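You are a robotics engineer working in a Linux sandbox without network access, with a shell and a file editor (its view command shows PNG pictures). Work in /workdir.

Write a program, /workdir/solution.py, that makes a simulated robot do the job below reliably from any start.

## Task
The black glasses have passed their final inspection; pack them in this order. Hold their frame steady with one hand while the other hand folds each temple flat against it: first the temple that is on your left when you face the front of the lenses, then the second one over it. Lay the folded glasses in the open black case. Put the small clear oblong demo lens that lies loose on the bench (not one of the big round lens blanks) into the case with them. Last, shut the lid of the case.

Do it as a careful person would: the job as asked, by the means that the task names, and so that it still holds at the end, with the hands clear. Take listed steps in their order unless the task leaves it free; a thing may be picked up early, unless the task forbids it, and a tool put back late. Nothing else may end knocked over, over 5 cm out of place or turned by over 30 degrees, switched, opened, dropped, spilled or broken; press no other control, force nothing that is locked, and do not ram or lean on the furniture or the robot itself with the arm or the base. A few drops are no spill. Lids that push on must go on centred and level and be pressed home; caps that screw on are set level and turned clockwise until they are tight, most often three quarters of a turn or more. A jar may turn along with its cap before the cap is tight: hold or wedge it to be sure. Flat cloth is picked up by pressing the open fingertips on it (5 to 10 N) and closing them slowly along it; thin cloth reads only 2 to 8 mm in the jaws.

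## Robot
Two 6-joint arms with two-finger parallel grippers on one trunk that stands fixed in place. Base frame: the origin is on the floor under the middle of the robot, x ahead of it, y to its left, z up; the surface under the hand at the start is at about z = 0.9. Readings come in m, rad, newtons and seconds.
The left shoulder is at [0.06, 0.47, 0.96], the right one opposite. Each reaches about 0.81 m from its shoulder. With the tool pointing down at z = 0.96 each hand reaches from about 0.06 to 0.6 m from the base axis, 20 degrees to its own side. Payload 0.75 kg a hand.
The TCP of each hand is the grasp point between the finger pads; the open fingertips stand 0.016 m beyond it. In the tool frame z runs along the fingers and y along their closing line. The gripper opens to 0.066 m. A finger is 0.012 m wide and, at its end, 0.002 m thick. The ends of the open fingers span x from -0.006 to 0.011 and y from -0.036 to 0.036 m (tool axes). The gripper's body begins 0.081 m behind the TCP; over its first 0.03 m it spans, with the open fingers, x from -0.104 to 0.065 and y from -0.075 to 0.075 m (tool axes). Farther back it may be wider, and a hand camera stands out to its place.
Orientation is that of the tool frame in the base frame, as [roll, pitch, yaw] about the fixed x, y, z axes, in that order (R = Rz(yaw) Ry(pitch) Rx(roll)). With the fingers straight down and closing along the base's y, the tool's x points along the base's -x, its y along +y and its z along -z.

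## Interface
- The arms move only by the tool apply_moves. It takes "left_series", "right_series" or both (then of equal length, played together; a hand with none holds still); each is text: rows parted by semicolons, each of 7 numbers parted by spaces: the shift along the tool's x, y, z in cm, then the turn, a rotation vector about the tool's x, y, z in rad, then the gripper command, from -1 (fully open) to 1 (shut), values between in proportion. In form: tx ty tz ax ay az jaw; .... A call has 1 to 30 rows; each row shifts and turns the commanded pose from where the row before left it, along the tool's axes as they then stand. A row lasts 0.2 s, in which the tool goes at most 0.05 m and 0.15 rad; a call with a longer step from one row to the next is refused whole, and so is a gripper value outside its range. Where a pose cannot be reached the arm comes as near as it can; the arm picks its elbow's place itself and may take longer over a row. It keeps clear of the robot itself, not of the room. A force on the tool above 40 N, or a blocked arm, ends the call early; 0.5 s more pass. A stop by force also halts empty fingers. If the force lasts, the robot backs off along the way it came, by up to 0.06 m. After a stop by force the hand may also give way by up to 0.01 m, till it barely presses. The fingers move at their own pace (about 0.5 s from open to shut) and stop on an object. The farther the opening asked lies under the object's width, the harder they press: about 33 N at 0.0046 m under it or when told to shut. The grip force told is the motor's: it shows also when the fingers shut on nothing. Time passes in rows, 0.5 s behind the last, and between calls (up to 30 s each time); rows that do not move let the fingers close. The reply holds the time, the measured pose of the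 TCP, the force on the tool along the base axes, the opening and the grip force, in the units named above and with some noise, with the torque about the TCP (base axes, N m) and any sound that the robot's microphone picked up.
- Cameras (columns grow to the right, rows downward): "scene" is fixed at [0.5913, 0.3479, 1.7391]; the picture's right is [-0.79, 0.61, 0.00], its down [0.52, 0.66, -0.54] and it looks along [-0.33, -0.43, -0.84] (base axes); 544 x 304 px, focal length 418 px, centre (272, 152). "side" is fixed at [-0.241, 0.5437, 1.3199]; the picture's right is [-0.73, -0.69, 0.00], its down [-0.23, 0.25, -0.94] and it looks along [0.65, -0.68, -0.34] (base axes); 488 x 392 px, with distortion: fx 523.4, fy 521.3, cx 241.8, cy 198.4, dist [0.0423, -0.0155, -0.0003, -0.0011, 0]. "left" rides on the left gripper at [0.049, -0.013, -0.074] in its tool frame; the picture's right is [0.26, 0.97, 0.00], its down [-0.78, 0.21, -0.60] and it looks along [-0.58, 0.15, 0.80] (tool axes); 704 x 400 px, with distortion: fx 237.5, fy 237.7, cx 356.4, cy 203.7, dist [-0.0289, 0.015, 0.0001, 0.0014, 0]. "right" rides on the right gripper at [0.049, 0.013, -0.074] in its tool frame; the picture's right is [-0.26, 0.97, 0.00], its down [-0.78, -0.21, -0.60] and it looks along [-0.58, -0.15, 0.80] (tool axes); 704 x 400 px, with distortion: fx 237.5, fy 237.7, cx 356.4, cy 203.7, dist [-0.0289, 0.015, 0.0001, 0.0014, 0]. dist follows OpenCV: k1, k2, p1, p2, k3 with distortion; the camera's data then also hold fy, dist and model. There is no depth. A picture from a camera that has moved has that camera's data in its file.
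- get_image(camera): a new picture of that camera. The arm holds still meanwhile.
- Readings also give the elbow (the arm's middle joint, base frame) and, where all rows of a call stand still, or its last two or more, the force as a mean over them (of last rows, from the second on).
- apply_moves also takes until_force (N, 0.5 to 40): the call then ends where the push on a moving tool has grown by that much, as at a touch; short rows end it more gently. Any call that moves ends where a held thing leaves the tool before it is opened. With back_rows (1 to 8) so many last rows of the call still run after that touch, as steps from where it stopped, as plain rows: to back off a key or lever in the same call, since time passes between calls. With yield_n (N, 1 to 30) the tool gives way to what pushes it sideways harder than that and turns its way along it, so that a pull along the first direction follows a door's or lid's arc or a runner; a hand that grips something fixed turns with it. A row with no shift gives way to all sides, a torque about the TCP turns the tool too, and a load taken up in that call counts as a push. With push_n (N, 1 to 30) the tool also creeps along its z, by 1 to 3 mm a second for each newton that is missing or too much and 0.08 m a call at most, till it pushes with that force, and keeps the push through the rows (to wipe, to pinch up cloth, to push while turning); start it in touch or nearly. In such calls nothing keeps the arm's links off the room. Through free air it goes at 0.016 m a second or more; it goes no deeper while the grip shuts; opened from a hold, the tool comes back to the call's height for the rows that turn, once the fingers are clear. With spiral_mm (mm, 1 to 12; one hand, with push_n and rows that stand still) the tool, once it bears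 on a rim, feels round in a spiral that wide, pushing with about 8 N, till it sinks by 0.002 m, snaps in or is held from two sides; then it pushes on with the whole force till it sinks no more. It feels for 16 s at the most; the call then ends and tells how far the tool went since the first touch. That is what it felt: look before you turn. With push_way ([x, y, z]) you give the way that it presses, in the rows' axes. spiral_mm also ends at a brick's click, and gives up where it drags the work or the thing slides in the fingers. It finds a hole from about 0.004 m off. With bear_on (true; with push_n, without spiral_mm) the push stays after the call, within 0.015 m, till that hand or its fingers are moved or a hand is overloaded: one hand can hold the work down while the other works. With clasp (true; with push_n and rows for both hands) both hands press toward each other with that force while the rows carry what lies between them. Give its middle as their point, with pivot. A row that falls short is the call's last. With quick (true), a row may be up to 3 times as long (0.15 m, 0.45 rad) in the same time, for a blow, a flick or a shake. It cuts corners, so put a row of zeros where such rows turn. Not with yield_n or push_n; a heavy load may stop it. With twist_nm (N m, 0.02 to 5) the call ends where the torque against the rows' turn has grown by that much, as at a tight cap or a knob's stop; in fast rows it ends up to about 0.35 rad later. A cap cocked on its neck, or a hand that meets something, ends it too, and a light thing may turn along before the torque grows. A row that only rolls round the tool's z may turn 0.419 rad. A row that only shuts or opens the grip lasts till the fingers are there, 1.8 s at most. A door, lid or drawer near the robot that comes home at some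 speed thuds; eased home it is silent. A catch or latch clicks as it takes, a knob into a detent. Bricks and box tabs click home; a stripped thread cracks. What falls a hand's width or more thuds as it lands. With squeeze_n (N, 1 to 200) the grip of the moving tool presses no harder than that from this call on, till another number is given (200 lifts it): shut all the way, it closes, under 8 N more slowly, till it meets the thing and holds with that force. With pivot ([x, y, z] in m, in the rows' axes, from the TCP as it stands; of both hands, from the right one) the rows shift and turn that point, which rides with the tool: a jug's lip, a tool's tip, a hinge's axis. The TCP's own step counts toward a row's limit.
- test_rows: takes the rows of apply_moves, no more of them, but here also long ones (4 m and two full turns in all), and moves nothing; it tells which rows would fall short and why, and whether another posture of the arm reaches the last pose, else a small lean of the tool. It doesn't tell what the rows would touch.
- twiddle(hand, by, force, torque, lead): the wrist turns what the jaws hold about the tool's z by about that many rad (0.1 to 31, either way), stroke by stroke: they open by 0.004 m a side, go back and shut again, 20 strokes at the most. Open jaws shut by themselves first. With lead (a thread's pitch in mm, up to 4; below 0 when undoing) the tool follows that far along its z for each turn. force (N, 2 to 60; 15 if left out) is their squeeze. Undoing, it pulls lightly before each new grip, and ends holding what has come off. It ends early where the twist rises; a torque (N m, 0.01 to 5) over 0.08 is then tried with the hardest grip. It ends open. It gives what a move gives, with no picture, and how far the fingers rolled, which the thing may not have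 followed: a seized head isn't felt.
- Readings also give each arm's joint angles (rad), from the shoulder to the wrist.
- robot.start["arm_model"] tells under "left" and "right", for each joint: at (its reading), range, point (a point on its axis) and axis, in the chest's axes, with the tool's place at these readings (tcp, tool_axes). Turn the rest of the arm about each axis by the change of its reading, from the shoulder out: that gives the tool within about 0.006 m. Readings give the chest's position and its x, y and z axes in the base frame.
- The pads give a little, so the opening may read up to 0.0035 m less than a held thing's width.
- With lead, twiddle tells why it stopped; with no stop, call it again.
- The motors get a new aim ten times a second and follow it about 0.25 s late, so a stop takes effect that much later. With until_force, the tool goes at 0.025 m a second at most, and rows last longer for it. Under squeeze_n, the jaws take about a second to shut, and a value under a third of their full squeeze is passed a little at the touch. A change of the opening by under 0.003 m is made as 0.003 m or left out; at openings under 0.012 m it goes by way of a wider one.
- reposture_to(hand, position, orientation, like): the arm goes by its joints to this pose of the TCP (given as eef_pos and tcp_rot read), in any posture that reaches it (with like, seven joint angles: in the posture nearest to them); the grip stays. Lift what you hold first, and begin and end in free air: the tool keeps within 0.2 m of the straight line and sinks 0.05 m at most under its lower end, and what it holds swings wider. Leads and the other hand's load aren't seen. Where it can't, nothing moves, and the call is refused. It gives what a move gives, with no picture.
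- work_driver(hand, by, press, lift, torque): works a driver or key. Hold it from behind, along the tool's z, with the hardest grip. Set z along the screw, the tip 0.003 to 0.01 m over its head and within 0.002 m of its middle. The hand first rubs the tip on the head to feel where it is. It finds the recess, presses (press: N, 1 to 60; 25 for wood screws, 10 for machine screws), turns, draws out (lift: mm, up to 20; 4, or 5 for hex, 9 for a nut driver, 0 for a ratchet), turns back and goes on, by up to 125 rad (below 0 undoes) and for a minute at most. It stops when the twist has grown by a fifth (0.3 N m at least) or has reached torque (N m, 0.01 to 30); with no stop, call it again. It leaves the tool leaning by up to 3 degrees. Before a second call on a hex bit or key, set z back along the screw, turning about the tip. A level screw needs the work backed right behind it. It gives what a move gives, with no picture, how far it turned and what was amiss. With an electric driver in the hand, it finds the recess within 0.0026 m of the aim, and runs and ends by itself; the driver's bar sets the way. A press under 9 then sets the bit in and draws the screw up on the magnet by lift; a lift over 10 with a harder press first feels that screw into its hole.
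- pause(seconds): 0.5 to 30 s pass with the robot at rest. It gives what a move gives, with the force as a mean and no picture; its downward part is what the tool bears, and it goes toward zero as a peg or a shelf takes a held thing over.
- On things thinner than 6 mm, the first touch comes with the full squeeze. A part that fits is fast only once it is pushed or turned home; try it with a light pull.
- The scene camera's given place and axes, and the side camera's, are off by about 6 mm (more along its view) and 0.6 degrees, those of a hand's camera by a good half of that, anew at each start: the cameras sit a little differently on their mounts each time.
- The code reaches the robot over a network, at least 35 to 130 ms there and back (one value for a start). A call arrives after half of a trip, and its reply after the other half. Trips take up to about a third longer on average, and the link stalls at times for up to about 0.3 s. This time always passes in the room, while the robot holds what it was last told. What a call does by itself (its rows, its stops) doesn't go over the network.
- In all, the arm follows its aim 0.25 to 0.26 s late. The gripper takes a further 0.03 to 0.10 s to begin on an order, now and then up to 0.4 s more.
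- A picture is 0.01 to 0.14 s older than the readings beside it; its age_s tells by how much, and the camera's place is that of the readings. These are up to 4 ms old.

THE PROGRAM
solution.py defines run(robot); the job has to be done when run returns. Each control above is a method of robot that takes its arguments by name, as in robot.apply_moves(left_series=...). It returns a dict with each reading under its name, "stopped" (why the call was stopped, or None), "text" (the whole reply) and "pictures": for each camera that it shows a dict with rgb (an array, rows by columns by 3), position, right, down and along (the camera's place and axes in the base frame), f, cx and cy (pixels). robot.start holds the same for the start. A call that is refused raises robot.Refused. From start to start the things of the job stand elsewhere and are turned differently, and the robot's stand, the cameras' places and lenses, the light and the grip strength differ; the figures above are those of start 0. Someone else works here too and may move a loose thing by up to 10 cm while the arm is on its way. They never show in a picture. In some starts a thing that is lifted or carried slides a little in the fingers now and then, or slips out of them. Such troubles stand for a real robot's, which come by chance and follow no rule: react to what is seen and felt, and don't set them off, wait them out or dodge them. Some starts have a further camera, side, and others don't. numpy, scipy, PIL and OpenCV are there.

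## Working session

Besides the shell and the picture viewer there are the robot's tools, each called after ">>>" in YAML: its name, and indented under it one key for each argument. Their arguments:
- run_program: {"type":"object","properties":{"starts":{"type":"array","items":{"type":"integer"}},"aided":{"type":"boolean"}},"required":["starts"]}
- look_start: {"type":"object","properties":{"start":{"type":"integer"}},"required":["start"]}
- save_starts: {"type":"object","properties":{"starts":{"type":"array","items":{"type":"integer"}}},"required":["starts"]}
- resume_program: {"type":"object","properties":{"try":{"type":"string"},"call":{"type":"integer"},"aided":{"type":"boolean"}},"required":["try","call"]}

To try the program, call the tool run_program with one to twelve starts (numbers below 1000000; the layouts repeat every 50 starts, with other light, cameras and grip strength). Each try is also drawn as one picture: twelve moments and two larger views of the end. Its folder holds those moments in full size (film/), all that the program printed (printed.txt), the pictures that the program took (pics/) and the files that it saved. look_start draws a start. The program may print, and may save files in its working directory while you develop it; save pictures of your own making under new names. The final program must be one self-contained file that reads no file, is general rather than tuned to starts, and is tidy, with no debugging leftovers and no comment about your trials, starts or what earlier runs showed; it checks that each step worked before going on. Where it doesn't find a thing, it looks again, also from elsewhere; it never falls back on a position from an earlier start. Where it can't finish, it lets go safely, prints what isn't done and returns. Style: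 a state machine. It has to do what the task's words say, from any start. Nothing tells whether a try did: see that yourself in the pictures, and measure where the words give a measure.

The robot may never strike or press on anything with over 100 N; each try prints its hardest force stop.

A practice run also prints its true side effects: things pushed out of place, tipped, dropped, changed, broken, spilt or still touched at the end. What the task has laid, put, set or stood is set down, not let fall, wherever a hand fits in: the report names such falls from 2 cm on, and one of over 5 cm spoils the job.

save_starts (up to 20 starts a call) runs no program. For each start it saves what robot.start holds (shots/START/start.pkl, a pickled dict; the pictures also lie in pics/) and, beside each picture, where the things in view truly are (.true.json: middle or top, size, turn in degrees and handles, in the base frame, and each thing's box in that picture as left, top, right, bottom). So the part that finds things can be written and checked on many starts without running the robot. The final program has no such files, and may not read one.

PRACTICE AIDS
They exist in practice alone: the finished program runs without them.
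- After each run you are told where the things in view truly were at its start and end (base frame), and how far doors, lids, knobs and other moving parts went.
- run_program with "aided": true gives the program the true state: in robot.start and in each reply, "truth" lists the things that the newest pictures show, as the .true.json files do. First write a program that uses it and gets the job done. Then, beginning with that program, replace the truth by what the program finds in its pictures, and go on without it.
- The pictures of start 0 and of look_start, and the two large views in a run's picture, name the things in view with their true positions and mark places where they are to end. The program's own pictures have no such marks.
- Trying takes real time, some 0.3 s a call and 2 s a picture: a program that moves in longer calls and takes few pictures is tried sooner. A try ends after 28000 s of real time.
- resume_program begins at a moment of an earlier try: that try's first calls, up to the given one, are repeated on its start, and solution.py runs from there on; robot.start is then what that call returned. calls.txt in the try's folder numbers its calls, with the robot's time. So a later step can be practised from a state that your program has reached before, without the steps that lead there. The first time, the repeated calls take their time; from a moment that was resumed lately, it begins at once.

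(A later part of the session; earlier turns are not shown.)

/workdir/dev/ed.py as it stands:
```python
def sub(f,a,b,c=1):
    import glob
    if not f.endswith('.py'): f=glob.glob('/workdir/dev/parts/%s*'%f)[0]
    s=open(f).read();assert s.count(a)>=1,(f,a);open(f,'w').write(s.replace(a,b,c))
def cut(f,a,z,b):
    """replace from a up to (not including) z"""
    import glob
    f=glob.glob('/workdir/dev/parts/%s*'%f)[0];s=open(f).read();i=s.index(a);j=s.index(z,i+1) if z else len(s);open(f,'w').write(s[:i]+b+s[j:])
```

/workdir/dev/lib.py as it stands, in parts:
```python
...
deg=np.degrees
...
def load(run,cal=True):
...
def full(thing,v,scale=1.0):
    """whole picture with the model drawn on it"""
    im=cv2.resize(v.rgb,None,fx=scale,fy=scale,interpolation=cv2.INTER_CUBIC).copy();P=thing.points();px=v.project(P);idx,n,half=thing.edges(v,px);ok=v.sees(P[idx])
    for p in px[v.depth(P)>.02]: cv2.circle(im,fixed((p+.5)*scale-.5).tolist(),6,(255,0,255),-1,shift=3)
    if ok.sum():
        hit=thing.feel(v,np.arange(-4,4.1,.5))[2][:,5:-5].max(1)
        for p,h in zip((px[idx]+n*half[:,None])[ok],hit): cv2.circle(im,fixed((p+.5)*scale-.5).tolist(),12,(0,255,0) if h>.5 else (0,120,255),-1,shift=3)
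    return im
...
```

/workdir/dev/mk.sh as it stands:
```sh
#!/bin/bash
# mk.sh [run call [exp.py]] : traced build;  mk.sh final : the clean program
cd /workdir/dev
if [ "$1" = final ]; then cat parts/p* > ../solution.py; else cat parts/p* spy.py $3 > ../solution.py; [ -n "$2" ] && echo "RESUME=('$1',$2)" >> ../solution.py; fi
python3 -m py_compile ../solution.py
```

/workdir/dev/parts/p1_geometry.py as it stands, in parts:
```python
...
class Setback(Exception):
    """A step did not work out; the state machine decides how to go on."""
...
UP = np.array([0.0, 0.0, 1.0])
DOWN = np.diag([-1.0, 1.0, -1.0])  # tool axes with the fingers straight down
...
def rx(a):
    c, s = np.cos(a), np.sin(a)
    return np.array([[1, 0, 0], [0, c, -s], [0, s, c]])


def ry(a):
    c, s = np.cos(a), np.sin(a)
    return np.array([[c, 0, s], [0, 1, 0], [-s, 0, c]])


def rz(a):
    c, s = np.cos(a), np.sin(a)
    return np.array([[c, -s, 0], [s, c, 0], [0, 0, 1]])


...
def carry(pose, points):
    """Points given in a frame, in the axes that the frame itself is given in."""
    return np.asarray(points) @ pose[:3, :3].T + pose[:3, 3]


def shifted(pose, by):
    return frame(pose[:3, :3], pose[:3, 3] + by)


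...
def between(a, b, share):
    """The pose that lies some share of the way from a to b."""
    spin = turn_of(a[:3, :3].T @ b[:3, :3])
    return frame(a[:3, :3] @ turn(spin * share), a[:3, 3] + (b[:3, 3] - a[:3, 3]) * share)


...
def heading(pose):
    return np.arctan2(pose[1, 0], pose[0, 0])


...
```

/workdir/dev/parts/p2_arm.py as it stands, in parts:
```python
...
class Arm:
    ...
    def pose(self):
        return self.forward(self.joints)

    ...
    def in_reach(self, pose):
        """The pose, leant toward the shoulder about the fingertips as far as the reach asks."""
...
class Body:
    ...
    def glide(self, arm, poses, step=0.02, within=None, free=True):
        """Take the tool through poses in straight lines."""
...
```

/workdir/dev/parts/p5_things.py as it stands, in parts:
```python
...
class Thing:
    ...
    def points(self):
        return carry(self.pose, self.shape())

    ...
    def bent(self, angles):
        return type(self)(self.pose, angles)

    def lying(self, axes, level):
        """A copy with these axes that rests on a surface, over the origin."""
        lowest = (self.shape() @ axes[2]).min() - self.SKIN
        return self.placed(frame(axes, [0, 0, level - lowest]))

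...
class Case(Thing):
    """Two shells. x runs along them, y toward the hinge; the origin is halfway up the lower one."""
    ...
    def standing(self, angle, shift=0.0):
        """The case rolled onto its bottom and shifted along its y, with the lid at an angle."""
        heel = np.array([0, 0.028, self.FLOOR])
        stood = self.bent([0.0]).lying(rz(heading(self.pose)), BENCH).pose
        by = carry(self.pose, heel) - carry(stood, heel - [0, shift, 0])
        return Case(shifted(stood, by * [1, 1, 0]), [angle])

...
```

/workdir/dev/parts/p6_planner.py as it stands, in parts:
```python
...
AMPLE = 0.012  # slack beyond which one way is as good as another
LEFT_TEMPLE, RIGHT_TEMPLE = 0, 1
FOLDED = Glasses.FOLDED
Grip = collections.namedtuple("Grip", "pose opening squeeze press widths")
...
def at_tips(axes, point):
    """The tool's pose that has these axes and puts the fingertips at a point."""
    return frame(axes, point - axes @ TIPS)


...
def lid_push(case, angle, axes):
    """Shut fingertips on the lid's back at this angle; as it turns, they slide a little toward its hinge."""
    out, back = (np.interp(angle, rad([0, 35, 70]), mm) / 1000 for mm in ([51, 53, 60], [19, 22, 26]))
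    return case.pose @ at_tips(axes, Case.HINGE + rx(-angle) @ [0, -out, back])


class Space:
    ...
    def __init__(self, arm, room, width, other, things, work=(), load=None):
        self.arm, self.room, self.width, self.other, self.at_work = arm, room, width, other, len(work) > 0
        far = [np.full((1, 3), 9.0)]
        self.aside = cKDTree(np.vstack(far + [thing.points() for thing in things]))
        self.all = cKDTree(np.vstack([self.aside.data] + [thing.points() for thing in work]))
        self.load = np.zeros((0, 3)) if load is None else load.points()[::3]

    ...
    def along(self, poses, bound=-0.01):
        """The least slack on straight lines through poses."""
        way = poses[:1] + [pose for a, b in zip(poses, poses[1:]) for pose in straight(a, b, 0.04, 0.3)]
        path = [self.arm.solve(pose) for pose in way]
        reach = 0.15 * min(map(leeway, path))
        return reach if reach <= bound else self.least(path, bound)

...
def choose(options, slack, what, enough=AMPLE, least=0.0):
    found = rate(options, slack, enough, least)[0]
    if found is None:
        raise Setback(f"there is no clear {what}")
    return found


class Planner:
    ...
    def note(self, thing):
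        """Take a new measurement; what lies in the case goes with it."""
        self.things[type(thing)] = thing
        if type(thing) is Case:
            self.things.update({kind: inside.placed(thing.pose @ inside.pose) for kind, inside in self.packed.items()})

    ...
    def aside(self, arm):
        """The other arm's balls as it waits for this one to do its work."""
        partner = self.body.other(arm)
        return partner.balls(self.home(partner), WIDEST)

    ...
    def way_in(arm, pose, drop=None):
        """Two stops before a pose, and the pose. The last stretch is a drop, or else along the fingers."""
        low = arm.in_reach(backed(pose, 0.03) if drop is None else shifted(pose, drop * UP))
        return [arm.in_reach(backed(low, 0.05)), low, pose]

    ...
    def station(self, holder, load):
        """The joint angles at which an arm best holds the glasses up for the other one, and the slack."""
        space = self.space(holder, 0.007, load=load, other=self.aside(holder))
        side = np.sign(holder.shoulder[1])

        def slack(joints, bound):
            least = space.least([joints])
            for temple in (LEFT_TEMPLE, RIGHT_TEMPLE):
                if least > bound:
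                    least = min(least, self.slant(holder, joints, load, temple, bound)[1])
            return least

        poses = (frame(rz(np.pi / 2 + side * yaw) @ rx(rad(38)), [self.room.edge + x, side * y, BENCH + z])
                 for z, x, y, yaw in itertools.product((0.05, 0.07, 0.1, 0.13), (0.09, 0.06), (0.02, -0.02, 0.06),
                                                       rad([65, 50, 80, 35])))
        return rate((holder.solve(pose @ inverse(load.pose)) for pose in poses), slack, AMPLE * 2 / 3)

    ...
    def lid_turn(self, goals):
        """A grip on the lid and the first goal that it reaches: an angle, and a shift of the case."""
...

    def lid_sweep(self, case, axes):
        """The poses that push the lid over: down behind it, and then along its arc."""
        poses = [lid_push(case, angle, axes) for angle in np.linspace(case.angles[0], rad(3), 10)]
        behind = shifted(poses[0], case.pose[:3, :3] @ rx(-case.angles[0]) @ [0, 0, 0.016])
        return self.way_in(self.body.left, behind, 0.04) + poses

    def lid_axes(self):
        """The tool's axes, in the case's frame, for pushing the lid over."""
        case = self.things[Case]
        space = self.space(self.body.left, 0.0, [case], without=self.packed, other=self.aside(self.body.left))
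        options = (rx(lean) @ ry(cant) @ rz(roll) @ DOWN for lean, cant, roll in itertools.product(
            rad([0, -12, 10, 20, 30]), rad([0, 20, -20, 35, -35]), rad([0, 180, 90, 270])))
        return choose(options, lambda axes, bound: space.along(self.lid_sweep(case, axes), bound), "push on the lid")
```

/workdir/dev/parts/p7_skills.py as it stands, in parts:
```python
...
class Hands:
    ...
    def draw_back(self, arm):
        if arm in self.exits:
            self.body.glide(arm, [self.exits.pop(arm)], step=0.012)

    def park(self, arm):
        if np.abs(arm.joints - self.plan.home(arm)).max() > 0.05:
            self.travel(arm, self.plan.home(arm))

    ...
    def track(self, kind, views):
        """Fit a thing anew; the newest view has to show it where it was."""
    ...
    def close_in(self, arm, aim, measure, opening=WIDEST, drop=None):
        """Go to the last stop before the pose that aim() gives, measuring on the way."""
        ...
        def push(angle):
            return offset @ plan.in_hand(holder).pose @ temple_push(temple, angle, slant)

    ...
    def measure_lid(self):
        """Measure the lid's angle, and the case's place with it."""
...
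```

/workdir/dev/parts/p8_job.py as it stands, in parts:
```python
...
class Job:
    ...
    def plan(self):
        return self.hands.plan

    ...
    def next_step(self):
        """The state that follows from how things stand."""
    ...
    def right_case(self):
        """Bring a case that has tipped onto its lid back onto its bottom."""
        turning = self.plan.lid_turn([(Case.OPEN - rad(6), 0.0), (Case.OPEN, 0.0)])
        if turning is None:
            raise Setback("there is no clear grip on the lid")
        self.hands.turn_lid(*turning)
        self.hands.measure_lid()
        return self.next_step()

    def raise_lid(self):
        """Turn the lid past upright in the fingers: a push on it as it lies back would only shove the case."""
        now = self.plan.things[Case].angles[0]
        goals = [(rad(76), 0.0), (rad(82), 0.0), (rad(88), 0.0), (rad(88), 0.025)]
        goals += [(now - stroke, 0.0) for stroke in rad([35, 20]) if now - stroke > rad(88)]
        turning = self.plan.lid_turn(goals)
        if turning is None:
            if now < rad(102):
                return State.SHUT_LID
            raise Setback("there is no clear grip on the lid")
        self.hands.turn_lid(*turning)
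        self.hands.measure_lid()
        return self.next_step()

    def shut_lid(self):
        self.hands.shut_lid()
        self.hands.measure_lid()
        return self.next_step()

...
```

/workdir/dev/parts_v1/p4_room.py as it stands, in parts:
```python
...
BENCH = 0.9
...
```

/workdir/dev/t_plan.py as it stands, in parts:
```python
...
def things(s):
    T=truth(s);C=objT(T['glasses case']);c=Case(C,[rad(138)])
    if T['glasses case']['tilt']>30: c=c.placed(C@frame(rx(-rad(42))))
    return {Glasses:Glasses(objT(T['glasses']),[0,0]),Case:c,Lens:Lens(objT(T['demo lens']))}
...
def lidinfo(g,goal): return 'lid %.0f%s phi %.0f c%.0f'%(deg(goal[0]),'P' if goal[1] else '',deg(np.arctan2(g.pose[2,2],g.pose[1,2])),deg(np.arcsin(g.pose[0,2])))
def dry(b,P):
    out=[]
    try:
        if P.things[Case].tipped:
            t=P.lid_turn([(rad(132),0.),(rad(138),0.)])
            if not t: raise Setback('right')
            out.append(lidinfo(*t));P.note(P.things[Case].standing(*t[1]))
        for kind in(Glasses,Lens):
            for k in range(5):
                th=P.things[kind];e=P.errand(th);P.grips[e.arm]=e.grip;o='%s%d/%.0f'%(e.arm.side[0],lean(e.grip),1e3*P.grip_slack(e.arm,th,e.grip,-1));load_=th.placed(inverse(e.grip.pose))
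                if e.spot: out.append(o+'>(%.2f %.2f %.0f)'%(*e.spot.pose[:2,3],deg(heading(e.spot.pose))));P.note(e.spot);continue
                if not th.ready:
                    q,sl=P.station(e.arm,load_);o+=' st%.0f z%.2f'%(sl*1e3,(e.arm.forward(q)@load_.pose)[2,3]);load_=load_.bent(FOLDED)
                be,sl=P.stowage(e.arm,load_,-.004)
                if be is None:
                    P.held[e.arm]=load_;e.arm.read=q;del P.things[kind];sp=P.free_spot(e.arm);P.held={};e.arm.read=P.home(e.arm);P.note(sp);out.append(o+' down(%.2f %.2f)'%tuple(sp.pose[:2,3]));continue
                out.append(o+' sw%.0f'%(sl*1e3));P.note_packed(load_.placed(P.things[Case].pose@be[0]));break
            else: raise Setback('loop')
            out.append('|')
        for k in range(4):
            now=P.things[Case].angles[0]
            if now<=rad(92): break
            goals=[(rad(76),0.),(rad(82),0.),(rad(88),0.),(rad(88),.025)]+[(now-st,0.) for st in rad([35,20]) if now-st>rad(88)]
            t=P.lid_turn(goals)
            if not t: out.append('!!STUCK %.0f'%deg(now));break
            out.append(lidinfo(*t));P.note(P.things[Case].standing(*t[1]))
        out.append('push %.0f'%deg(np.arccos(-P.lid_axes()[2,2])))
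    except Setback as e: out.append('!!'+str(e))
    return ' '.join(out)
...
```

```bash
cd /workdir/dev; rm -rf parts_v2; cp -r parts parts_v2; python3 - <<'E'
from ed import *
sub('p6','''        far = [np.full((1, 3), 9.0)]
        self.aside = cKDTree(np.vstack(far + [thing.points() for thing in things]))
''','''        far = [np.full((1, 3), 9.0)]
        self.aside = cKDTree(np.vstack(far + [thing.points() + rise * UP for thing in things for rise in (0, SAG)]))
''')
sub('p6','''LEFT_TEMPLE, RIGHT_TEMPLE = 0, 1
''','''SAG = 0.01     # a hand may hang this far below its path
LEFT_TEMPLE, RIGHT_TEMPLE = 0, 1
''')
sub('p6','''        space = self.space(holder, 0.007, load=load, other=self.aside(holder))
        side = np.sign(holder.shoulder[1])

        def slack(joints, bound):
            least = space.least([joints])
''','''        spaces = [self.space(holder, 0.007, load=load.bent(FOLDED * share), other=self.aside(holder))
                  for share in (0, 0.5, 1)]
        side = np.sign(holder.shoulder[1])

        def slack(joints, bound):
            least = min(space.slack(joints) for space in spaces)
''')
cut('p6','    def lid_sweep(',None,'''    def lid_sweep(self, axes):
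        """The poses that push the lid over: down behind it, and then along its arc."""
        case = self.things[Case]
        poses = [lid_push(case, angle, axes) for angle in np.linspace(case.angles[0], rad(3), 10)]
        behind = shifted(poses[0], case.pose[:3, :3] @ rx(-case.angles[0]) @ [0, 0, 0.016])
        return self.way_in(self.body.left, behind, 0.04) + poses

    def rim_sweep(self, axes):
        """The poses that right a tipped case: down behind its raised front rim, and then along the rim's arc."""
        case = self.things[Case]
        stood = case.standing(Case.OPEN).pose
        rim = [carry(between(case.pose, stood, share), [0, -0.022, Case.HINGE[2]]) for share in np.linspace(0, 1, 8)]
        poses = [at_tips(stood[:3, :3] @ axes, point - 0.012 * UP) for point in rim]
        return self.way_in(self.body.left, shifted(poses[0], 0.012 * stood[:3, 1]), 0.035) + poses

    def push_axes(self, sweep):
        """The tool's axes, in the case's frame, for a sweep with the shut fingers."""
        arm = self.body.left
        space = self.space(arm, 0.0, [self.things[Case]], without=self.packed, other=self.aside(arm))
        options = (rx(lean) @ ry(cant) @ rz(roll) @ DOWN for lean, cant, roll in itertools.product(
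            rad([0, -12, 10, 20, -22, 30]), rad([0, 20, -20, 35, -35]), rad([0, 180, 90, 270])))
        return choose(options, lambda axes, bound: space.along(sweep(axes), bound), "way to push on the case")
''')
cut('p7','    def shut_lid(',None,'''    def push(self, sweep):
        """Take the shut fingers through a sweep on the case."""
        arm = self.body.left
        self.park(self.body.right)
        axes = self.plan.push_axes(sweep)
        self.body.clicked = False
        self.close_in(arm, lambda: sweep(axes)[2], lambda views: self.track(Case, views), 0.0, 0.04)
        self.body.glide(arm, sweep(axes)[2:3], step=0.01, within=0.002)
        try:
            self.body.glide(arm, sweep(axes)[3:], step=0.008, free=False)
        finally:
            self.exits[arm] = arm.in_reach(shifted(arm.pose, 0.04 * UP))
        self.draw_back(arm)
''')
cut('p8','        turning = self.plan.lid_turn([(Case.OPEN - rad(6)','    def raise_lid','''        self.hands.push(self.plan.rim_sweep)
        self.plan.note(self.plan.things[Case].standing(Case.OPEN))
        self.hands.measure_lid()
        return self.next_step()

''')
sub('p8','self.hands.shut_lid()','self.hands.push(self.plan.lid_sweep)')
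sub('p5','''        stood = self.bent([0.0]).lying(rz(heading(self.pose)), BENCH).pose
''','''        stood = self.bent([0.0]).lying(rz(heading(self.pose)), self.points()[:, 2].min()).pose
''')
sub('t_plan.py','''            t=P.lid_turn([(rad(132),0.),(rad(138),0.)])
            if not t: raise Setback('right')
            out.append(lidinfo(*t));P.note(P.things[Case].standing(*t[1]))
''','''            out.append('right %.0f'%deg(np.arccos(-P.push_axes(P.rim_sweep)[2,2])));P.note(P.things[Case].standing(Case.OPEN))
''')
sub('t_plan.py','P.lid_axes()','P.push_axes(P.lid_sweep)')
E
nproc; (for k in 0 1 2 3; do python3 t_plan.py $(seq $k 4 39) > /tmp/tp$k.txt & done; wait); cat /tmp/tp?.txt | sort -n
```

```text
2
0 l0/12 st12 z0.95 sw12 | r0/12>(0.34 -0.00 -160) l0/12 sw12 | lid 82 phi 14 c15 push 0 5s
1 r12/12>(0.42 -0.00 -100) l24/12 st12 z1.00 sw12 | r20/12>(0.44 -0.00 -160) l20/12 sw12 | lid 76 phi 45 c0 push 0 9s
2 l12/12 st12 z0.95 sw12 | r0/12>(0.34 -0.00 140) l0/12 sw12 | lid 76 phi 14 c36 push 0 6s
3 l24/12 st12 z0.95 sw12 | r0/12>(0.34 -0.00 -140) l0/12 sw12 | lid 76 phi 14 c-15 push 0 4s
4 r24/12 st12 z0.95 sw12 | r10/12>(0.39 -0.00 -20) l10/12 sw12 | lid 76 phi 45 c15 push 0 5s
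5 l34/9 st12 z1.00 sw12 | r0/12>(0.34 -0.00 20) l0/12 sw12 | lid 76 phi 45 c-36 push 0 5s
6 l0/12 st7 z1.00 sw12 | r10/12>(0.39 -0.00 0) l10/10 sw12 | lid 76 phi 45 c0 push 0 6s
7 l12/12 st12 z1.00 sw12 | r0/12>(0.34 -0.00 180) l0/10 sw12 | lid 76 phi 60 c0 push 20 5s
8 l0/12 st12 z0.95 sw12 | r0/10>(0.48 0.10 140) l30/5 sw12 | lid 76 phi 45 c0 push 0 52s
9 l0/12 st12 z0.95 sw12 | r10/12>(0.39 -0.00 -40) l10/9 sw12 | lid 76 phi 14 c-15 push 0 5s
10 r12/12 st12 z1.03 sw8 | r10/12>(0.32 -0.08 -100) l20/9 sw12 | lid 76 phi 45 c-15 push 20 7s
11 r0/12>(0.42 -0.00 -100) l24/12 st12 z1.00 sw12 | r30/12>(0.42 -0.00 -100) l10/12 sw12 | lid 76 phi 45 c0 push 0 7s
12 l0/12 st12 z0.95 sw12 | r0/12>(0.34 -0.00 -160) l0/8 sw12 | lid 76 phi 45 c0 push 0 2s
13 l0/12 st12 z0.95 sw12 | r0/12>(0.34 -0.00 20) l0/12 sw12 | lid 76 phi 45 c-27 push 0 6s
14 l12/12 st12 z0.95 sw12 | r10/12>(0.34 -0.00 60) l0/12 sw12 | lid 76 phi 14 c0 push 0 4s
15 l34/12 st12 z0.95 sw12 | r10/12>(0.39 -0.00 180) l10/12 sw12 | lid 103 phi 90 c-15 lid 76 phi 45 c0 push 20 5s
16 l12/12 st12 z0.95 sw12 | r10/12>(0.39 -0.00 20) l10/12 sw12 | lid 88 phi 75 c15 push 22 2s
17 l34/8 st12 z0.95 sw12 | r10/12 sw12 | lid 76 phi 45 c36 push 0 3s
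18 l0/12 st12 z0.95 sw12 | r10/12>(0.42 -0.00 -160) l10/12 sw12 | lid 76 phi 14 c36 push 0 4s
19 l12/12 st12 z0.95 sw12 | r0/12>(0.34 -0.00 -40) l0/12 sw12 | lid 76 phi 45 c27 push 0 4s
20 l24/12 st12 z0.97 sw12 | r0/12>(0.37 -0.00 -100) l0/12 sw12 | lid 76 phi 45 c-27 push 20 2s
21 l0/12 st12 z0.95 sw12 | r30/12>(0.39 -0.00 -160) l10/12 sw12 | lid 76 phi 45 c0 push 0 5s
22 l0/12 st12 z0.97 sw12 | r10/12>(0.34 -0.00 120) l10/12 sw12 | lid 76 phi 24 c-36 push 0 5s
23 r0/12>(0.34 -0.00 -120) l0/12 st12 z0.97 sw12 | r0/12>(0.32 -0.00 80) l0/12 sw12 | lid 76 phi 45 c-36 push 0 10s
24 l24/12 st12 z1.00 sw12 | r20/12 sw12 | lid 76 phi 45 c15 push 0 2s
25 l0/12 st12 z0.95 sw12 | r0/12>(0.32 -0.00 80) l0/12 sw12 | lid 76 phi 45 c-15 push 0 5s
26 r0/11>(0.39 -0.18 -80) r34/11 st12 z0.95 sw12 | r10/12>(0.37 -0.02 -100) l10/12 sw12 | lid 82 phi 60 c-36 push 22 13s
27 r0/12>(0.42 -0.00 -100) l24/12 st12 z1.00 sw12 | r20/12>(0.44 -0.00 0) l20/12 sw12 | lid 76 phi 45 c0 push 0 6s
28 l0/12 st12 z0.95 sw12 | r0/12>(0.32 -0.00 80) l0/12 sw12 | lid 76 phi 45 c36 push 0 2s
29 l24/10 st12 z0.95 sw12 | r10/12>(0.39 -0.00 -140) l10/12 sw12 | lid 76 phi 24 c-36 push 0 4s
30 l24/12 st12 z1.00 sw12 | r0/12>(0.34 -0.00 -20) l0/9 sw12 | lid 76 phi 45 c-27 push 0 4s
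31 l0/12 st12 z0.95 sw12 | r0/12>(0.34 -0.00 -60) l0/12 sw12 | lid 76 phi 45 c-15 push 0 5s
32 l24/12 st12 z0.95 sw12 | r10/12>(0.39 -0.00 -40) l10/9 sw12 | lid 76 phi 45 c36 push 20 2s
33 r34/12 st12 z0.97 sw12 | r0/12>(0.37 -0.02 -80) l20/12 sw12 | lid 76 phi 60 c15 push 20 5s
34 l0/12 st12 z0.95 sw12 | r10/12>(0.42 -0.00 -80) l20/12 sw12 | lid 76 phi 45 c-36 push 0 4s
35 l12/12 st12 z0.95 sw12 | r10/12>(0.39 -0.00 160) l10/12 sw12 | lid 76 phi 45 c27 push 0 4s
36 right 20 r0/12>(0.42 -0.00 -100) l24/12 st12 z1.00 sw12 | r20/12>(0.44 -0.00 160) l30/12 sw12 | lid 76 phi 45 c27 push 20 3s
37 l0/12 st12 z0.95 sw12 | r0/9>(0.48 0.08 20) l10/0 sw12 | lid 76 phi 45 c0 push 0 33s
38 r0/12>(0.40 -0.02 -100) l24/12 st12 z1.00 sw12 | r30/11>(0.44 -0.00 -160) l20/9 sw12 | lid 103 phi 75 c-15 lid 76 phi 45 c0 push 36 7s
39 r0/12>(0.37 -0.00 -100) l0/12 st12 z0.95 sw12 | r10/12>(0.39 -0.00 0) l10/12 sw12 | lid 76 phi 45 c15 push 0 6s
```

```bash
cd /workdir/dev; ./mk.sh
```

```text
(no output)
```

>>> run_program:
  starts: [36,5,6,7,8,9,11,12]
  aided: true

```text
start 36: the program ran to its end; ended at 366 s after 217 calls; force stops 0; side effects: case was pushed out of place; picture: runs/022_start36/film.png
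truly, at the start (base frame, m): glasses middle [0.366, -0.08, 0.918], turned -93.0 degrees; left temple middle [0.441, -0.014, 0.907], turned to 0.0 degrees (shut 0.0, open 89.0); right temple middle [0.433, -0.154, 0.907], turned to 0.0 degrees (shut 0.0, open 89.0); black glasses case top [0.543, 0.217, 0.924], turned -44.0 degrees; demo lens middle [0.403, -0.339, 0.902], turned 156.0 degrees; glasses case middle [0.549, 0.223, 0.932], turned -44.0 degrees; black case lid middle [0.603, 0.279, 0.905], turned to 138.0 degrees (shut 0.0, open 138.0)
truly, at the end (base frame, m): glasses middle [0.52, 0.189, 0.921], turned -39.0 degrees; left temple middle [0.526, 0.199, 0.91], turned to 89.0 degrees (shut 0.0, open 89.0); right temple middle [0.532, 0.199, 0.91], turned to 85.2 degrees (shut 0.0, open 89.0); black glasses case top [0.529, 0.202, 0.903], turned -39.0 degrees; glasses case middle [0.53, 0.203, 0.915], turned -39.0 degrees; black case lid middle [0.53, 0.203, 0.944], turned to 0.1 degrees (shut 0.0, open 138.0); lens cloth middle [0.462, -0.625, 0.901], its own corners [[0.45, -0.551, 0.903], [0.398, -0.665, 0.902], [0.473, -0.697, 0.903], [0.522, -0.584, 0.9]], 97% lying open; order card middle [0.641, -0.517, 1.148], turned -89.0 degrees; paper towel middle [0.567, 0.59, 0.902], its own corners [[0.483, 0.703, 0.904], [0.474, 0.485, 0.901], [0.651, 0.477, 0.9], [0.66, 0.696, 0.9]], 100% lying open
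truly, parts that move: left temple turns from 0 (shut) to 89 (open) degrees: 0 at the start, 0 to 89 on the way, 89 at the end; right temple turns from 0 (shut) to 89 (open) degrees: 0 at the start, 0 to 85.2 on the way, 85.2 at the end; black case lid turns from 0 (shut) to 138 (open) degrees: 138 at the start, 0.1 to 138 on the way, 0.1 at the end; spray button slides from 0 (shut) to 5 (open) mm: -0 at the start, -0 to -0 on the way, -0 at the end; pliers handle turns from 0 (shut) to 30 (open) degrees: 0 at the start, 0 to 0 on the way, 0 at the end; edger window slides from 0 (shut) to 200 (open) mm: -0 at the start, -0 to -0 on the way, -0 at the end
The glasses and the lens are packed.

start 5: the program ran to its end; ended at 840 s after 516 calls; force stops 4, the hardest at 44 N; side effects: none; picture: runs/022_start5/film.png
truly, at the start (base frame, m): glasses middle [0.31, -0.116, 0.918], turned -70.0 degrees; left temple middle [0.353, -0.026, 0.907], turned to 0.0 degrees (shut 0.0, open 89.0); right temple middle [0.401, -0.158, 0.907], turned to 0.0 degrees (shut 0.0, open 89.0); black glasses case top [0.408, 0.18, 0.903], turned -152.0 degrees; demo lens middle [0.355, -0.231, 0.902], turned 30.0 degrees; glasses case middle [0.409, 0.179, 0.915], turned -152.0 degrees; black case lid middle [0.445, 0.112, 0.946], turned to 138.0 degrees (shut 0.0, open 138.0); spray button middle [0.57, 0.014, 0.982], slid to -0.0 (shut 0.0, open 0.005); lens spray middle [0.57, 0.014, 0.938], turned -90.0 degrees; lens envelope middle [0.548, -0.078, 0.9], turned -92.0 degrees; lens envelope middle [0.547, -0.17, 0.9], turned -92.0 degrees; lid middle [0.656, -0.05, 1.037], turned -82.0 degrees; precision screwdriver middle [0.609, -0.028, 0.904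], turned -29.0 degrees; rinse bottle middle [0.656, -0.05, 0.97], turned -82.0 degrees
truly, at the end (base frame, m): glasses middle [0.399, 0.199, 0.921], turned -151.0 degrees; left temple middle [0.405, 0.19, 0.91], turned to 89.0 degrees (shut 0.0, open 89.0); right temple middle [0.404, 0.184, 0.91], turned to 85.2 degrees (shut 0.0, open 89.0); black glasses case top [0.403, 0.187, 0.903], turned -153.0 degrees; demo lens middle [0.393, 0.161, 0.913], turned -157.0 degrees; glasses case middle [0.403, 0.186, 0.915], turned -153.0 degrees; black case lid middle [0.403, 0.186, 0.944], turned to 0.2 degrees (shut 0.0, open 138.0); paper towel middle [0.467, 0.54, 0.902], its own corners [[0.383, 0.653, 0.904], [0.374, 0.435, 0.901], [0.551, 0.427, 0.9], [0.56, 0.646, 0.9]], 100% lying open; order card middle [0.541, -0.567, 1.148], turned -89.0 degrees; lens cloth middle [0.362, -0.675, 0.901], its own corners [[0.35, -0.601, 0.903], [0.298, -0.715, 0.902], [0.373, -0.747, 0.903], [0.422, -0.634, 0.9]], 97% lying open; lens envelope middle [0.547, -0.17, 0.9], turned -92.0 degrees; edger window middle [0.621, 0.547, 1.207], slid to -0.0 (shut 0.0, open 0.2); backing strip middle [0.634, -0.296, 0.9], turned -94.0 degrees
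truly, parts that move: left temple turns from 0 (shut) to 89 (open) degrees: 0 at the start, 0 to 89 on the way, 89 at the end; right temple turns from 0 (shut) to 89 (open) degrees: 0 at the start, 0 to 85.2 on the way, 85.2 at the end; black case lid turns from 0 (shut) to 138 (open) degrees: 138 at the start, 0.2 to 138 on the way, 0.2 at the end; spray button slides from 0 (shut) to 5 (open) mm: -0 at the start, -0 to -0 on the way, -0 at the end; pliers handle turns from 0 (shut) to 30 (open) degrees: 0 at the start, 0 to 0 on the way, 0 at the end; edger window slides from 0 (shut) to 200 (open) mm: -0 at the start, -0 to -0 on the way, -0 at the end
TAKE_LENS: the grip has missed: the fingers stopped 0 mm apart
TAKE_LENS: lost track of the demo lens: seen elsewhere
TAKE_LENS: the grip has missed: the fingers stopped 0 mm apart
TAKE_LENS: lost track of the demo lens: seen elsewhere
TAKE_LENS: the grip has missed: the fingers stopped 48 mm apart
TAKE_LENS: the grip has missed: the fingers stopped 0 mm apart
SET_DOWN: a move was cut short: stopped in row 11 (right hand): the held thing left the tool; the commanded pose is now the measured one
RECOVER: lost track of the demo lens: slipped out of the fingers
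STOW_LENS: a move was cut short: stopped in row 2 (left hand): the force on the tool passed its limit at 44 N (the readings are from after the stop); the commanded pose is now the measured one
STOW_LENS: a move was cut short: stopped in row 2 (left hand): the force on the tool passed its limit at 40 N (the readings are from after the stop); the commanded pose is now the measured one
STOW_LENS: a move was cut short: stopped in row 2 (left hand): the force on the tool passed its limit at 40 N (the readings are from after the stop); the commanded pose is now the measured one
STOW_LENS: a move was cut short: stopped in row 2 (left hand): the force on the tool passed its limit at 42 N (the readings are from after the stop); the commanded pose is now the measured one
STOW_LENS: a move was cut short: stopped in row 4 (left hand): the held thing left the tool; the commanded pose is now the measured one
RECOVER: lost track of the demo lens: slipped out of the fingers
RECOVER: the demo lens cannot be found
The glasses and the lens are packed.

start 6: the program ran to its end; ended at 326 s after 203 calls; force stops 0; side effects: none; picture: runs/022_start6/film.png
truly, at the start (base frame, m): glasses middle [0.352, -0.039, 0.918], turned -81.0 degrees; left temple middle [0.412, 0.041, 0.907], turned to 0.0 degrees (shut 0.0, open 89.0); right temple middle [0.433, -0.098, 0.907], turned to 0.0 degrees (shut 0.0, open 89.0); black glasses case top [0.36, 0.207, 0.903], turned 129.0 degrees; demo lens middle [0.427, -0.152, 0.902], turned -2.0 degrees; glasses case middle [0.359, 0.206, 0.915], turned 129.0 degrees; black case lid middle [0.3, 0.159, 0.946], turned to 138.0 degrees (shut 0.0, open 138.0); lens cloth middle [0.412, -0.525, 0.901], its own corners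 [[0.4, -0.451, 0.903], [0.348, -0.565, 0.902], [0.423, -0.597, 0.903], [0.473, -0.484, 0.9]], 97% lying open; order card middle [0.591, -0.417, 1.148], turned -89.0 degrees; used lens block middle [0.484, -0.555, 0.904], turned -90.0 degrees; spray button middle [0.62, 0.164, 0.982], slid to -0.0 (shut 0.0, open 0.005); lens spray middle [0.62, 0.164, 0.938], turned -90.0 degrees; lens envelope middle [0.598, 0.072, 0.9], turned -92.0 degrees; lid middle [0.706, 0.1, 1.037], turned -82.0 degrees; lens envelope middle [0.597, -0.02, 0.9], turned -91.0 degrees; precision screwdriver middle [0.659, 0.122, 0.904], turned -29.0 degrees
truly, at the end (base frame, m): glasses middle [0.369, 0.216, 0.921], turned 128.0 degrees; left temple middle [0.362, 0.208, 0.91], turned to 89.0 degrees (shut 0.0, open 89.0); right temple middle [0.356, 0.209, 0.91], turned to 85.2 degrees (shut 0.0, open 89.0); black glasses case top [0.364, 0.21, 0.903], turned 129.0 degrees; demo lens middle [0.349, 0.199, 0.911], turned 129.0 degrees; glasses case middle [0.362, 0.21, 0.915], turned 129.0 degrees; black case lid middle [0.363, 0.21, 0.944], turned to 0.2 degrees (shut 0.0, open 138.0); lens cloth middle [0.412, -0.525, 0.901], its own corners [[0.4, -0.451, 0.903], [0.348, -0.565, 0.902], [0.423, -0.597, 0.903], [0.473, -0.484, 0.9]], 97% lying open; order card middle [0.591, -0.417, 1.148], turned -89.0 degrees; used lens block middle [0.484, -0.555, 0.904], turned -90.0 degrees; spray button middle [0.62, 0.164, 0.982], slid to -0.0 (shut 0.0, open 0.005)
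truly, parts that move: left temple turns from 0 (shut) to 89 (open) degrees: 0 at the start, 0 to 89 on the way, 89 at the end; right temple turns from 0 (shut) to 89 (open) degrees: 0 at the start, 0 to 85.2 on the way, 85.2 at the end; black case lid turns from 0 (shut) to 138 (open) degrees: 138 at the start, 0.2 to 138 on the way, 0.2 at the end; spray button slides from 0 (shut) to 5 (open) mm: -0 at the start, -0 to -0 on the way, -0 at the end; pliers handle turns from 0 (shut) to 30 (open) degrees: 0 at the start, 0 to 0 on the way, 0 at the end
TAKE_LENS: lost track of the demo lens: seen elsewhere
TAKE_LENS: the grip has missed: the fingers stopped 27 mm apart
TAKE_LENS: lost track of the demo lens: not made out from close by
The glasses and the lens are packed.

start 7: the program ran to its end; ended at 281 s after 177 calls; force stops 0; side effects: none; picture: runs/022_start7/film.png
truly, at the start (base frame, m): glasses middle [0.32, -0.087, 0.918], turned -46.0 degrees; left temple middle [0.322, 0.013, 0.907], turned to 0.0 degrees (shut 0.0, open 89.0); right temple middle [0.42, -0.088, 0.907], turned to 0.0 degrees (shut 0.0, open 89.0); black glasses case top [0.442, 0.153, 0.903], turned -171.0 degrees; demo lens middle [0.366, -0.296, 0.902], turned -163.0 degrees; glasses case middle [0.442, 0.151, 0.915], turned -171.0 degrees; black case lid middle [0.454, 0.077, 0.946], turned to 138.0 degrees (shut 0.0, open 138.0); spray button middle [0.57, 0.014, 0.982], slid to -0.0 (shut 0.0, open 0.005); lens envelope middle [0.548, -0.078, 0.9], turned -92.0 degrees; lens envelope middle [0.547, -0.17, 0.9], turned -91.0 degrees; lens spray middle [0.57, 0.014, 0.938], turned -90.0 degrees; lid middle [0.656, -0.05, 1.037], turned -82.0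 degrees; precision screwdriver middle [0.609, -0.028, 0.904], turned -29.0 degrees; rinse bottle middle [0.656, -0.05, 0.97], turned -82.0 degrees
truly, at the end (base frame, m): glasses middle [0.441, 0.149, 0.921], turned 8.0 degrees; left temple middle [0.438, 0.159, 0.91], turned to 89.0 degrees (shut 0.0, open 89.0); right temple middle [0.442, 0.164, 0.91], turned to 85.2 degrees (shut 0.0, open 89.0); black glasses case top [0.438, 0.162, 0.903], turned -171.0 degrees; demo lens middle [0.435, 0.175, 0.911], turned -170.0 degrees; glasses case middle [0.438, 0.16, 0.915], turned -171.0 degrees; black case lid middle [0.438, 0.161, 0.944], turned to 0.2 degrees (shut 0.0, open 138.0); paper towel middle [0.467, 0.541, 0.902], its own corners [[0.383, 0.653, 0.904], [0.374, 0.435, 0.901], [0.55, 0.427, 0.9], [0.56, 0.646, 0.9]], 100% lying open; order card middle [0.541, -0.567, 1.148], turned -89.0 degrees; lens cloth middle [0.362, -0.675, 0.901], its own corners [[0.35, -0.601, 0.903], [0.298, -0.715, 0.902], [0.373, -0.747, 0.903], [0.423, -0.634, 0.9]], 97% lying open; lens envelope middle [0.547, -0.17, 0.9], turned -91.0 degrees; used lens block middle [0.434, -0.705, 0.904], turned -90.0 degrees; edger window middle [0.621, 0.547, 1.207], slid to -0.0 (shut 0.0, open 0.2)
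truly, parts that move: left temple turns from 0 (shut) to 89 (open) degrees: 0 at the start, 0 to 89 on the way, 89 at the end; right temple turns from 0 (shut) to 89 (open) degrees: 0 at the start, 0 to 85.2 on the way, 85.2 at the end; black case lid turns from 0 (shut) to 138 (open) degrees: 138 at the start, 0.2 to 138 on the way, 0.2 at the end; spray button slides from 0 (shut) to 5 (open) mm: -0 at the start, -0 to -0 on the way, -0 at the end; pliers handle turns from 0 (shut) to 30 (open) degrees: 0 at the start, 0 to 0 on the way, 0 at the end; edger window slides from 0 (shut) to 200 (open) mm: -0 at the start, -0 to -0 on the way, -0 at the end
RAISE_LID: the left arm cannot go that way
The glasses and the lens are packed.

start 8: the program ran to its end; ended at 292 s after 177 calls; force stops 0; side effects: none; picture: runs/022_start8/film.png
truly, at the start (base frame, m): glasses middle [0.331, -0.002, 0.918], turned -102.0 degrees; left temple middle [0.415, 0.051, 0.907], turned to 0.0 degrees (shut 0.0, open 89.0); right temple middle [0.386, -0.085, 0.907], turned to 0.0 degrees (shut 0.0, open 89.0); black glasses case top [0.389, 0.248, 0.903], turned 169.0 degrees; demo lens middle [0.383, -0.188, 0.902], turned -50.0 degrees; glasses case middle [0.389, 0.246, 0.915], turned 169.0 degrees; black case lid middle [0.374, 0.172, 0.946], turned to 138.0 degrees (shut 0.0, open 138.0); order card middle [0.541, -0.467, 1.148], turned -89.0 degrees; lens cloth middle [0.362, -0.575, 0.901], its own corners [[0.35, -0.501, 0.903], [0.298, -0.615, 0.902], [0.373, -0.647, 0.903], [0.423, -0.534, 0.9]], 97% lying open; used lens block middle [0.434, -0.605, 0.904], turned -90.0 degrees; spray button middle [0.57, 0.114, 0.982], slid to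 -0.0 (shut 0.0, open 0.005); lens spray middle [0.57, 0.114, 0.938], turned -90.0 degrees; lens envelope middle [0.548, 0.022, 0.9], turned -92.0 degrees; lid middle [0.656, 0.05, 1.037], turned -82.0 degrees; precision screwdriver middle [0.609, 0.072, 0.904], turned -29.0 degrees
truly, at the end (base frame, m): glasses middle [0.392, 0.261, 0.921], turned 167.0 degrees; left temple middle [0.392, 0.25, 0.91], turned to 89.0 degrees (shut 0.0, open 89.0); right temple middle [0.386, 0.247, 0.91], turned to 85.1 degrees (shut 0.0, open 89.0); black glasses case top [0.39, 0.252, 0.903], turned 168.0 degrees; demo lens middle [0.388, 0.234, 0.911], turned -11.0 degrees; glasses case middle [0.39, 0.25, 0.915], turned 168.0 degrees; black case lid middle [0.39, 0.251, 0.944], turned to 0.2 degrees (shut 0.0, open 138.0); lens cloth middle [0.362, -0.575, 0.901], its own corners [[0.35, -0.501, 0.903], [0.298, -0.615, 0.902], [0.373, -0.647, 0.903], [0.423, -0.534, 0.9]], 97% lying open; order card middle [0.541, -0.467, 1.148], turned -89.0 degrees; used lens block middle [0.434, -0.605, 0.904], turned -90.0 degrees; spray button middle [0.57, 0.114, 0.982], slid to -0.0 (shut 0.0, open 0.005); lens spray middle [0.57, 0.114, 0.938], turned -90.0 degrees
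truly, parts that move: left temple turns from 0 (shut) to 89 (open) degrees: 0 at the start, 0 to 89 on the way, 89 at the end; right temple turns from 0 (shut) to 89 (open) degrees: 0 at the start, 0 to 85.2 on the way, 85.1 at the end; black case lid turns from 0 (shut) to 138 (open) degrees: 138 at the start, 0.2 to 138 on the way, 0.2 at the end; spray button slides from 0 (shut) to 5 (open) mm: -0 at the start, -0 to -0 on the way, -0 at the end; pliers handle turns from 0 (shut) to 30 (open) degrees: 0 at the start, 0 to 0 on the way, 0 at the end
The glasses and the lens are packed.

start 9: the program ran to its end; ended at 346 s after 200 calls; force stops 0; side effects: none; picture: runs/022_start9/film.png
truly, at the start (base frame, m): glasses middle [0.321, -0.02, 0.918], turned -77.0 degrees; left temple middle [0.375, 0.064, 0.907], turned to 0.0 degrees (shut 0.0, open 89.0); right temple middle [0.406, -0.073, 0.907], turned to 0.0 degrees (shut 0.0, open 89.0); black glasses case top [0.431, 0.261, 0.903], turned 68.0 degrees; demo lens middle [0.428, -0.222, 0.902], turned -41.0 degrees; glasses case middle [0.43, 0.262, 0.915], turned 68.0 degrees; black case lid middle [0.359, 0.29, 0.946], turned to 138.0 degrees (shut 0.0, open 138.0); lens cloth middle [0.412, -0.525, 0.901], its own corners [[0.4, -0.451, 0.903], [0.348, -0.565, 0.902], [0.423, -0.597, 0.903], [0.473, -0.484, 0.9]], 97% lying open; order card middle [0.591, -0.417, 1.148], turned -89.0 degrees; used lens block middle [0.484, -0.555, 0.904], turned -90.0 degrees; spray button middle [0.62, 0.164, 0.982], slid to -0.0 (shut 0.0, open 0.005); lens spray middle [0.62, 0.164, 0.938], turned -90.0 degrees; lens envelope middle [0.598, 0.072, 0.9], turned -92.0 degrees;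 lid middle [0.706, 0.1, 1.037], turned -82.0 degrees; lens envelope middle [0.597, -0.02, 0.9], turned -91.0 degrees; precision screwdriver middle [0.659, 0.122, 0.904], turned -29.0 degrees
truly, at the end (base frame, m): glasses middle [0.442, 0.26, 0.921], turned 65.0 degrees; left temple middle [0.431, 0.263, 0.91], turned to 89.0 degrees (shut 0.0, open 89.0); right temple middle [0.429, 0.268, 0.91], turned to 85.2 degrees (shut 0.0, open 89.0); black glasses case top [0.431, 0.261, 0.903], turned 67.0 degrees; demo lens middle [0.413, 0.267, 0.91], turned 66.0 degrees; glasses case middle [0.429, 0.262, 0.915], turned 67.0 degrees; black case lid middle [0.43, 0.262, 0.944], turned to 0.2 degrees (shut 0.0, open 138.0); lens cloth middle [0.412, -0.525, 0.901], its own corners [[0.4, -0.451, 0.903], [0.348, -0.565, 0.902], [0.423, -0.597, 0.903], [0.473, -0.484, 0.9]], 97% lying open; used lens block middle [0.484, -0.555, 0.904], turned -90.0 degrees; order card middle [0.591, -0.417, 1.148], turned -89.0 degrees; spray button middle [0.62, 0.164, 0.982], slid to -0.0 (shut 0.0, open 0.005)
truly, parts that move: left temple turns from 0 (shut) to 89 (open) degrees: 0 at the start, 0 to 89 on the way, 89 at the end; right temple turns from 0 (shut) to 89 (open) degrees: 0 at the start, 0 to 85.2 on the way, 85.2 at the end; black case lid turns from 0 (shut) to 138 (open) degrees: 138 at the start, 0.2 to 138 on the way, 0.2 at the end; spray button slides from 0 (shut) to 5 (open) mm: -0 at the start, -0 to -0 on the way, -0 at the end; pliers handle turns from 0 (shut) to 30 (open) degrees: 0 at the start, 0 to 0 on the way, 0 at the end
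TAKE_LENS: the grip has missed: the fingers stopped 0 mm apart
TAKE_LENS: lost track of the demo lens: seen elsewhere
The glasses and the lens are packed.

start 11: the program ran to its end; ended at 60 s after 26 calls; force stops 0; side effects: none; picture: runs/022_start11/film.png
truly, at the start (base frame, m): glasses middle [0.424, -0.037, 0.918], turned -95.0 degrees; left temple middle [0.501, 0.026, 0.907], turned to 0.0 degrees (shut 0.0, open 89.0); right temple middle [0.488, -0.113, 0.907], turned to 0.0 degrees (shut 0.0, open 89.0); black glasses case top [0.507, 0.305, 0.903], turned -8.0 degrees; demo lens middle [0.532, -0.277, 0.902], turned -110.0 degrees; glasses case middle [0.507, 0.307, 0.915], turned -8.0 degrees; black case lid middle [0.518, 0.382, 0.946], turned to 138.0 degrees (shut 0.0, open 138.0); spray button middle [0.67, 0.114, 0.982], slid to -0.0 (shut 0.0, open 0.005); lens spray middle [0.67, 0.114, 0.938], turned -90.0 degrees
truly, at the end (base frame, m): glasses middle [0.424, -0.037, 0.918], turned -95.0 degrees; left temple middle [0.501, 0.026, 0.907], turned to 0.0 degrees (shut 0.0, open 89.0); right temple middle [0.488, -0.113, 0.907], turned to 0.0 degrees (shut 0.0, open 89.0); black glasses case top [0.507, 0.305, 0.903], turned -8.0 degrees; demo lens middle [0.532, -0.277, 0.902], turned -110.0 degrees; glasses case middle [0.507, 0.307, 0.915], turned -8.0 degrees; black case lid middle [0.518, 0.382, 0.946], turned to 138.0 degrees (shut 0.0, open 138.0); lens cloth middle [0.462, -0.575, 0.901], its own corners [[0.45, -0.501, 0.903], [0.398, -0.615, 0.902], [0.473, -0.647, 0.903], [0.523, -0.534, 0.9]], 97% lying open; order card middle [0.641, -0.467, 1.148], turned -89.0 degrees; used lens block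 middle [0.534, -0.605, 0.904], turned -90.0 degrees
truly, parts that move: left temple turns from 0 (shut) to 89 (open) degrees: 0 at the start, 0 to 0 on the way, 0 at the end; right temple turns from 0 (shut) to 89 (open) degrees: 0 at the start, 0 to 0 on the way, 0 at the end; black case lid turns from 0 (shut) to 138 (open) degrees: 138 at the start, 138 to 138 on the way, 138 at the end; spray button slides from 0 (shut) to 5 (open) mm: -0 at the start, -0 to -0 on the way, -0 at the end; pliers handle turns from 0 (shut) to 30 (open) degrees: 0 at the start, 0 to 0 on the way, 0 at the end
TAKE_GLASSES: there is no clear way to take the glasses
TAKE_GLASSES: there is no clear way to take the glasses
TAKE_GLASSES: there is no clear way to take the glasses
TAKE_GLASSES: there is no clear way to take the glasses
TAKE_GLASSES: there is no clear way to take the glasses
TAKE_GLASSES: there is no clear way to take the glasses
TAKE_GLASSES: there is no clear way to take the glasses
TAKE_GLASSES: there is no clear way to take the glasses
TAKE_GLASSES: there is no clear way to take the glasses
TAKE_GLASSES: there is no clear way to take the glasses
TAKE_GLASSES: there is no clear way to take the glasses
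TAKE_GLASSES: there is no clear way to take the glasses
Not done: folding and packing the glasses, packing the demo lens, shutting the lid.

start 12: the program ran to its end; ended at 287 s after 186 calls; force stops 0; side effects: none; picture: runs/022_start12/film.png
truly, at the start (base frame, m): glasses middle [0.316, -0.021, 0.918], turned -98.0 degrees; left temple middle [0.397, 0.038, 0.907], turned to 0.0 degrees (shut 0.0, open 89.0); right temple middle [0.376, -0.101, 0.907], turned to 0.0 degrees (shut 0.0, open 89.0); black glasses case top [0.368, 0.175, 0.903], turned 147.0 degrees; demo lens middle [0.392, -0.151, 0.902], turned -174.0 degrees; glasses case middle [0.367, 0.174, 0.915], turned 147.0 degrees; black case lid middle [0.326, 0.11, 0.946], turned to 138.0 degrees (shut 0.0, open 138.0); order card middle [0.541, -0.517, 1.148], turned -89.0 degrees; lens cloth middle [0.362, -0.625, 0.901], its own corners [[0.35, -0.551, 0.903], [0.298, -0.665, 0.902], [0.373, -0.697, 0.903], [0.423, -0.584, 0.9]], 97% lying open; used lens block middle [0.434, -0.655, 0.904], turned -90.0 degrees; spray button middle [0.57, 0.064, 0.982], slid to -0.0 (shut 0.0, open 0.005); lens spray middle [0.57, 0.064, 0.938], turned -90.0 degrees; lens envelope middle [0.548, -0.028, 0.9], turned -92.0 degrees; lid middle [0.656, 0.0, 1.037], turned -82.0 degrees
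truly, at the end (base frame, m): glasses middle [0.379, 0.188, 0.921], turned 146.0 degrees; left temple middle [0.374, 0.178, 0.91], turned to 89.0 degrees (shut 0.0, open 89.0); right temple middle [0.368, 0.177, 0.91], turned to 85.2 degrees (shut 0.0, open 89.0); black glasses case top [0.372, 0.181, 0.903], turned 147.0 degrees; demo lens middle [0.364, 0.165, 0.911], turned 148.0 degrees; glasses case middle [0.371, 0.18, 0.915], turned 147.0 degrees; black case lid middle [0.371, 0.18, 0.944], turned to 0.2 degrees (shut 0.0, open 138.0); lens cloth middle [0.362, -0.625, 0.901], its own corners [[0.35, -0.551, 0.903], [0.298, -0.665, 0.902], [0.373, -0.697, 0.903], [0.423, -0.584, 0.9]], 97% lying open; order card middle [0.541, -0.517, 1.148], turned -89.0 degrees; paper towel middle [0.467, 0.591, 0.902], its own corners [[0.383, 0.703, 0.904], [0.374, 0.485, 0.901], [0.55, 0.477, 0.9], [0.56, 0.696, 0.9]], 100% lying open; used lens block middle [0.434, -0.655, 0.904], turned -90.0 degrees; lens envelope middle [0.547, -0.12, 0.9], turned -91.0 degrees
truly, parts that move: left temple turns from 0 (shut) to 89 (open) degrees: 0 at the start, 0 to 89 on the way, 89 at the end; right temple turns from 0 (shut) to 89 (open) degrees: 0 at the start, 0 to 85.2 on the way, 85.2 at the end; black case lid turns from 0 (shut) to 138 (open) degrees: 138 at the start, 0.2 to 138 on the way, 0.2 at the end; spray button slides from 0 (shut) to 5 (open) mm: -0 at the start, -0 to -0 on the way, -0 at the end; pliers handle turns from 0 (shut) to 30 (open) degrees: 0 at the start, 0 to 0 on the way, 0 at the end
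The glasses and the lens are packed.
```

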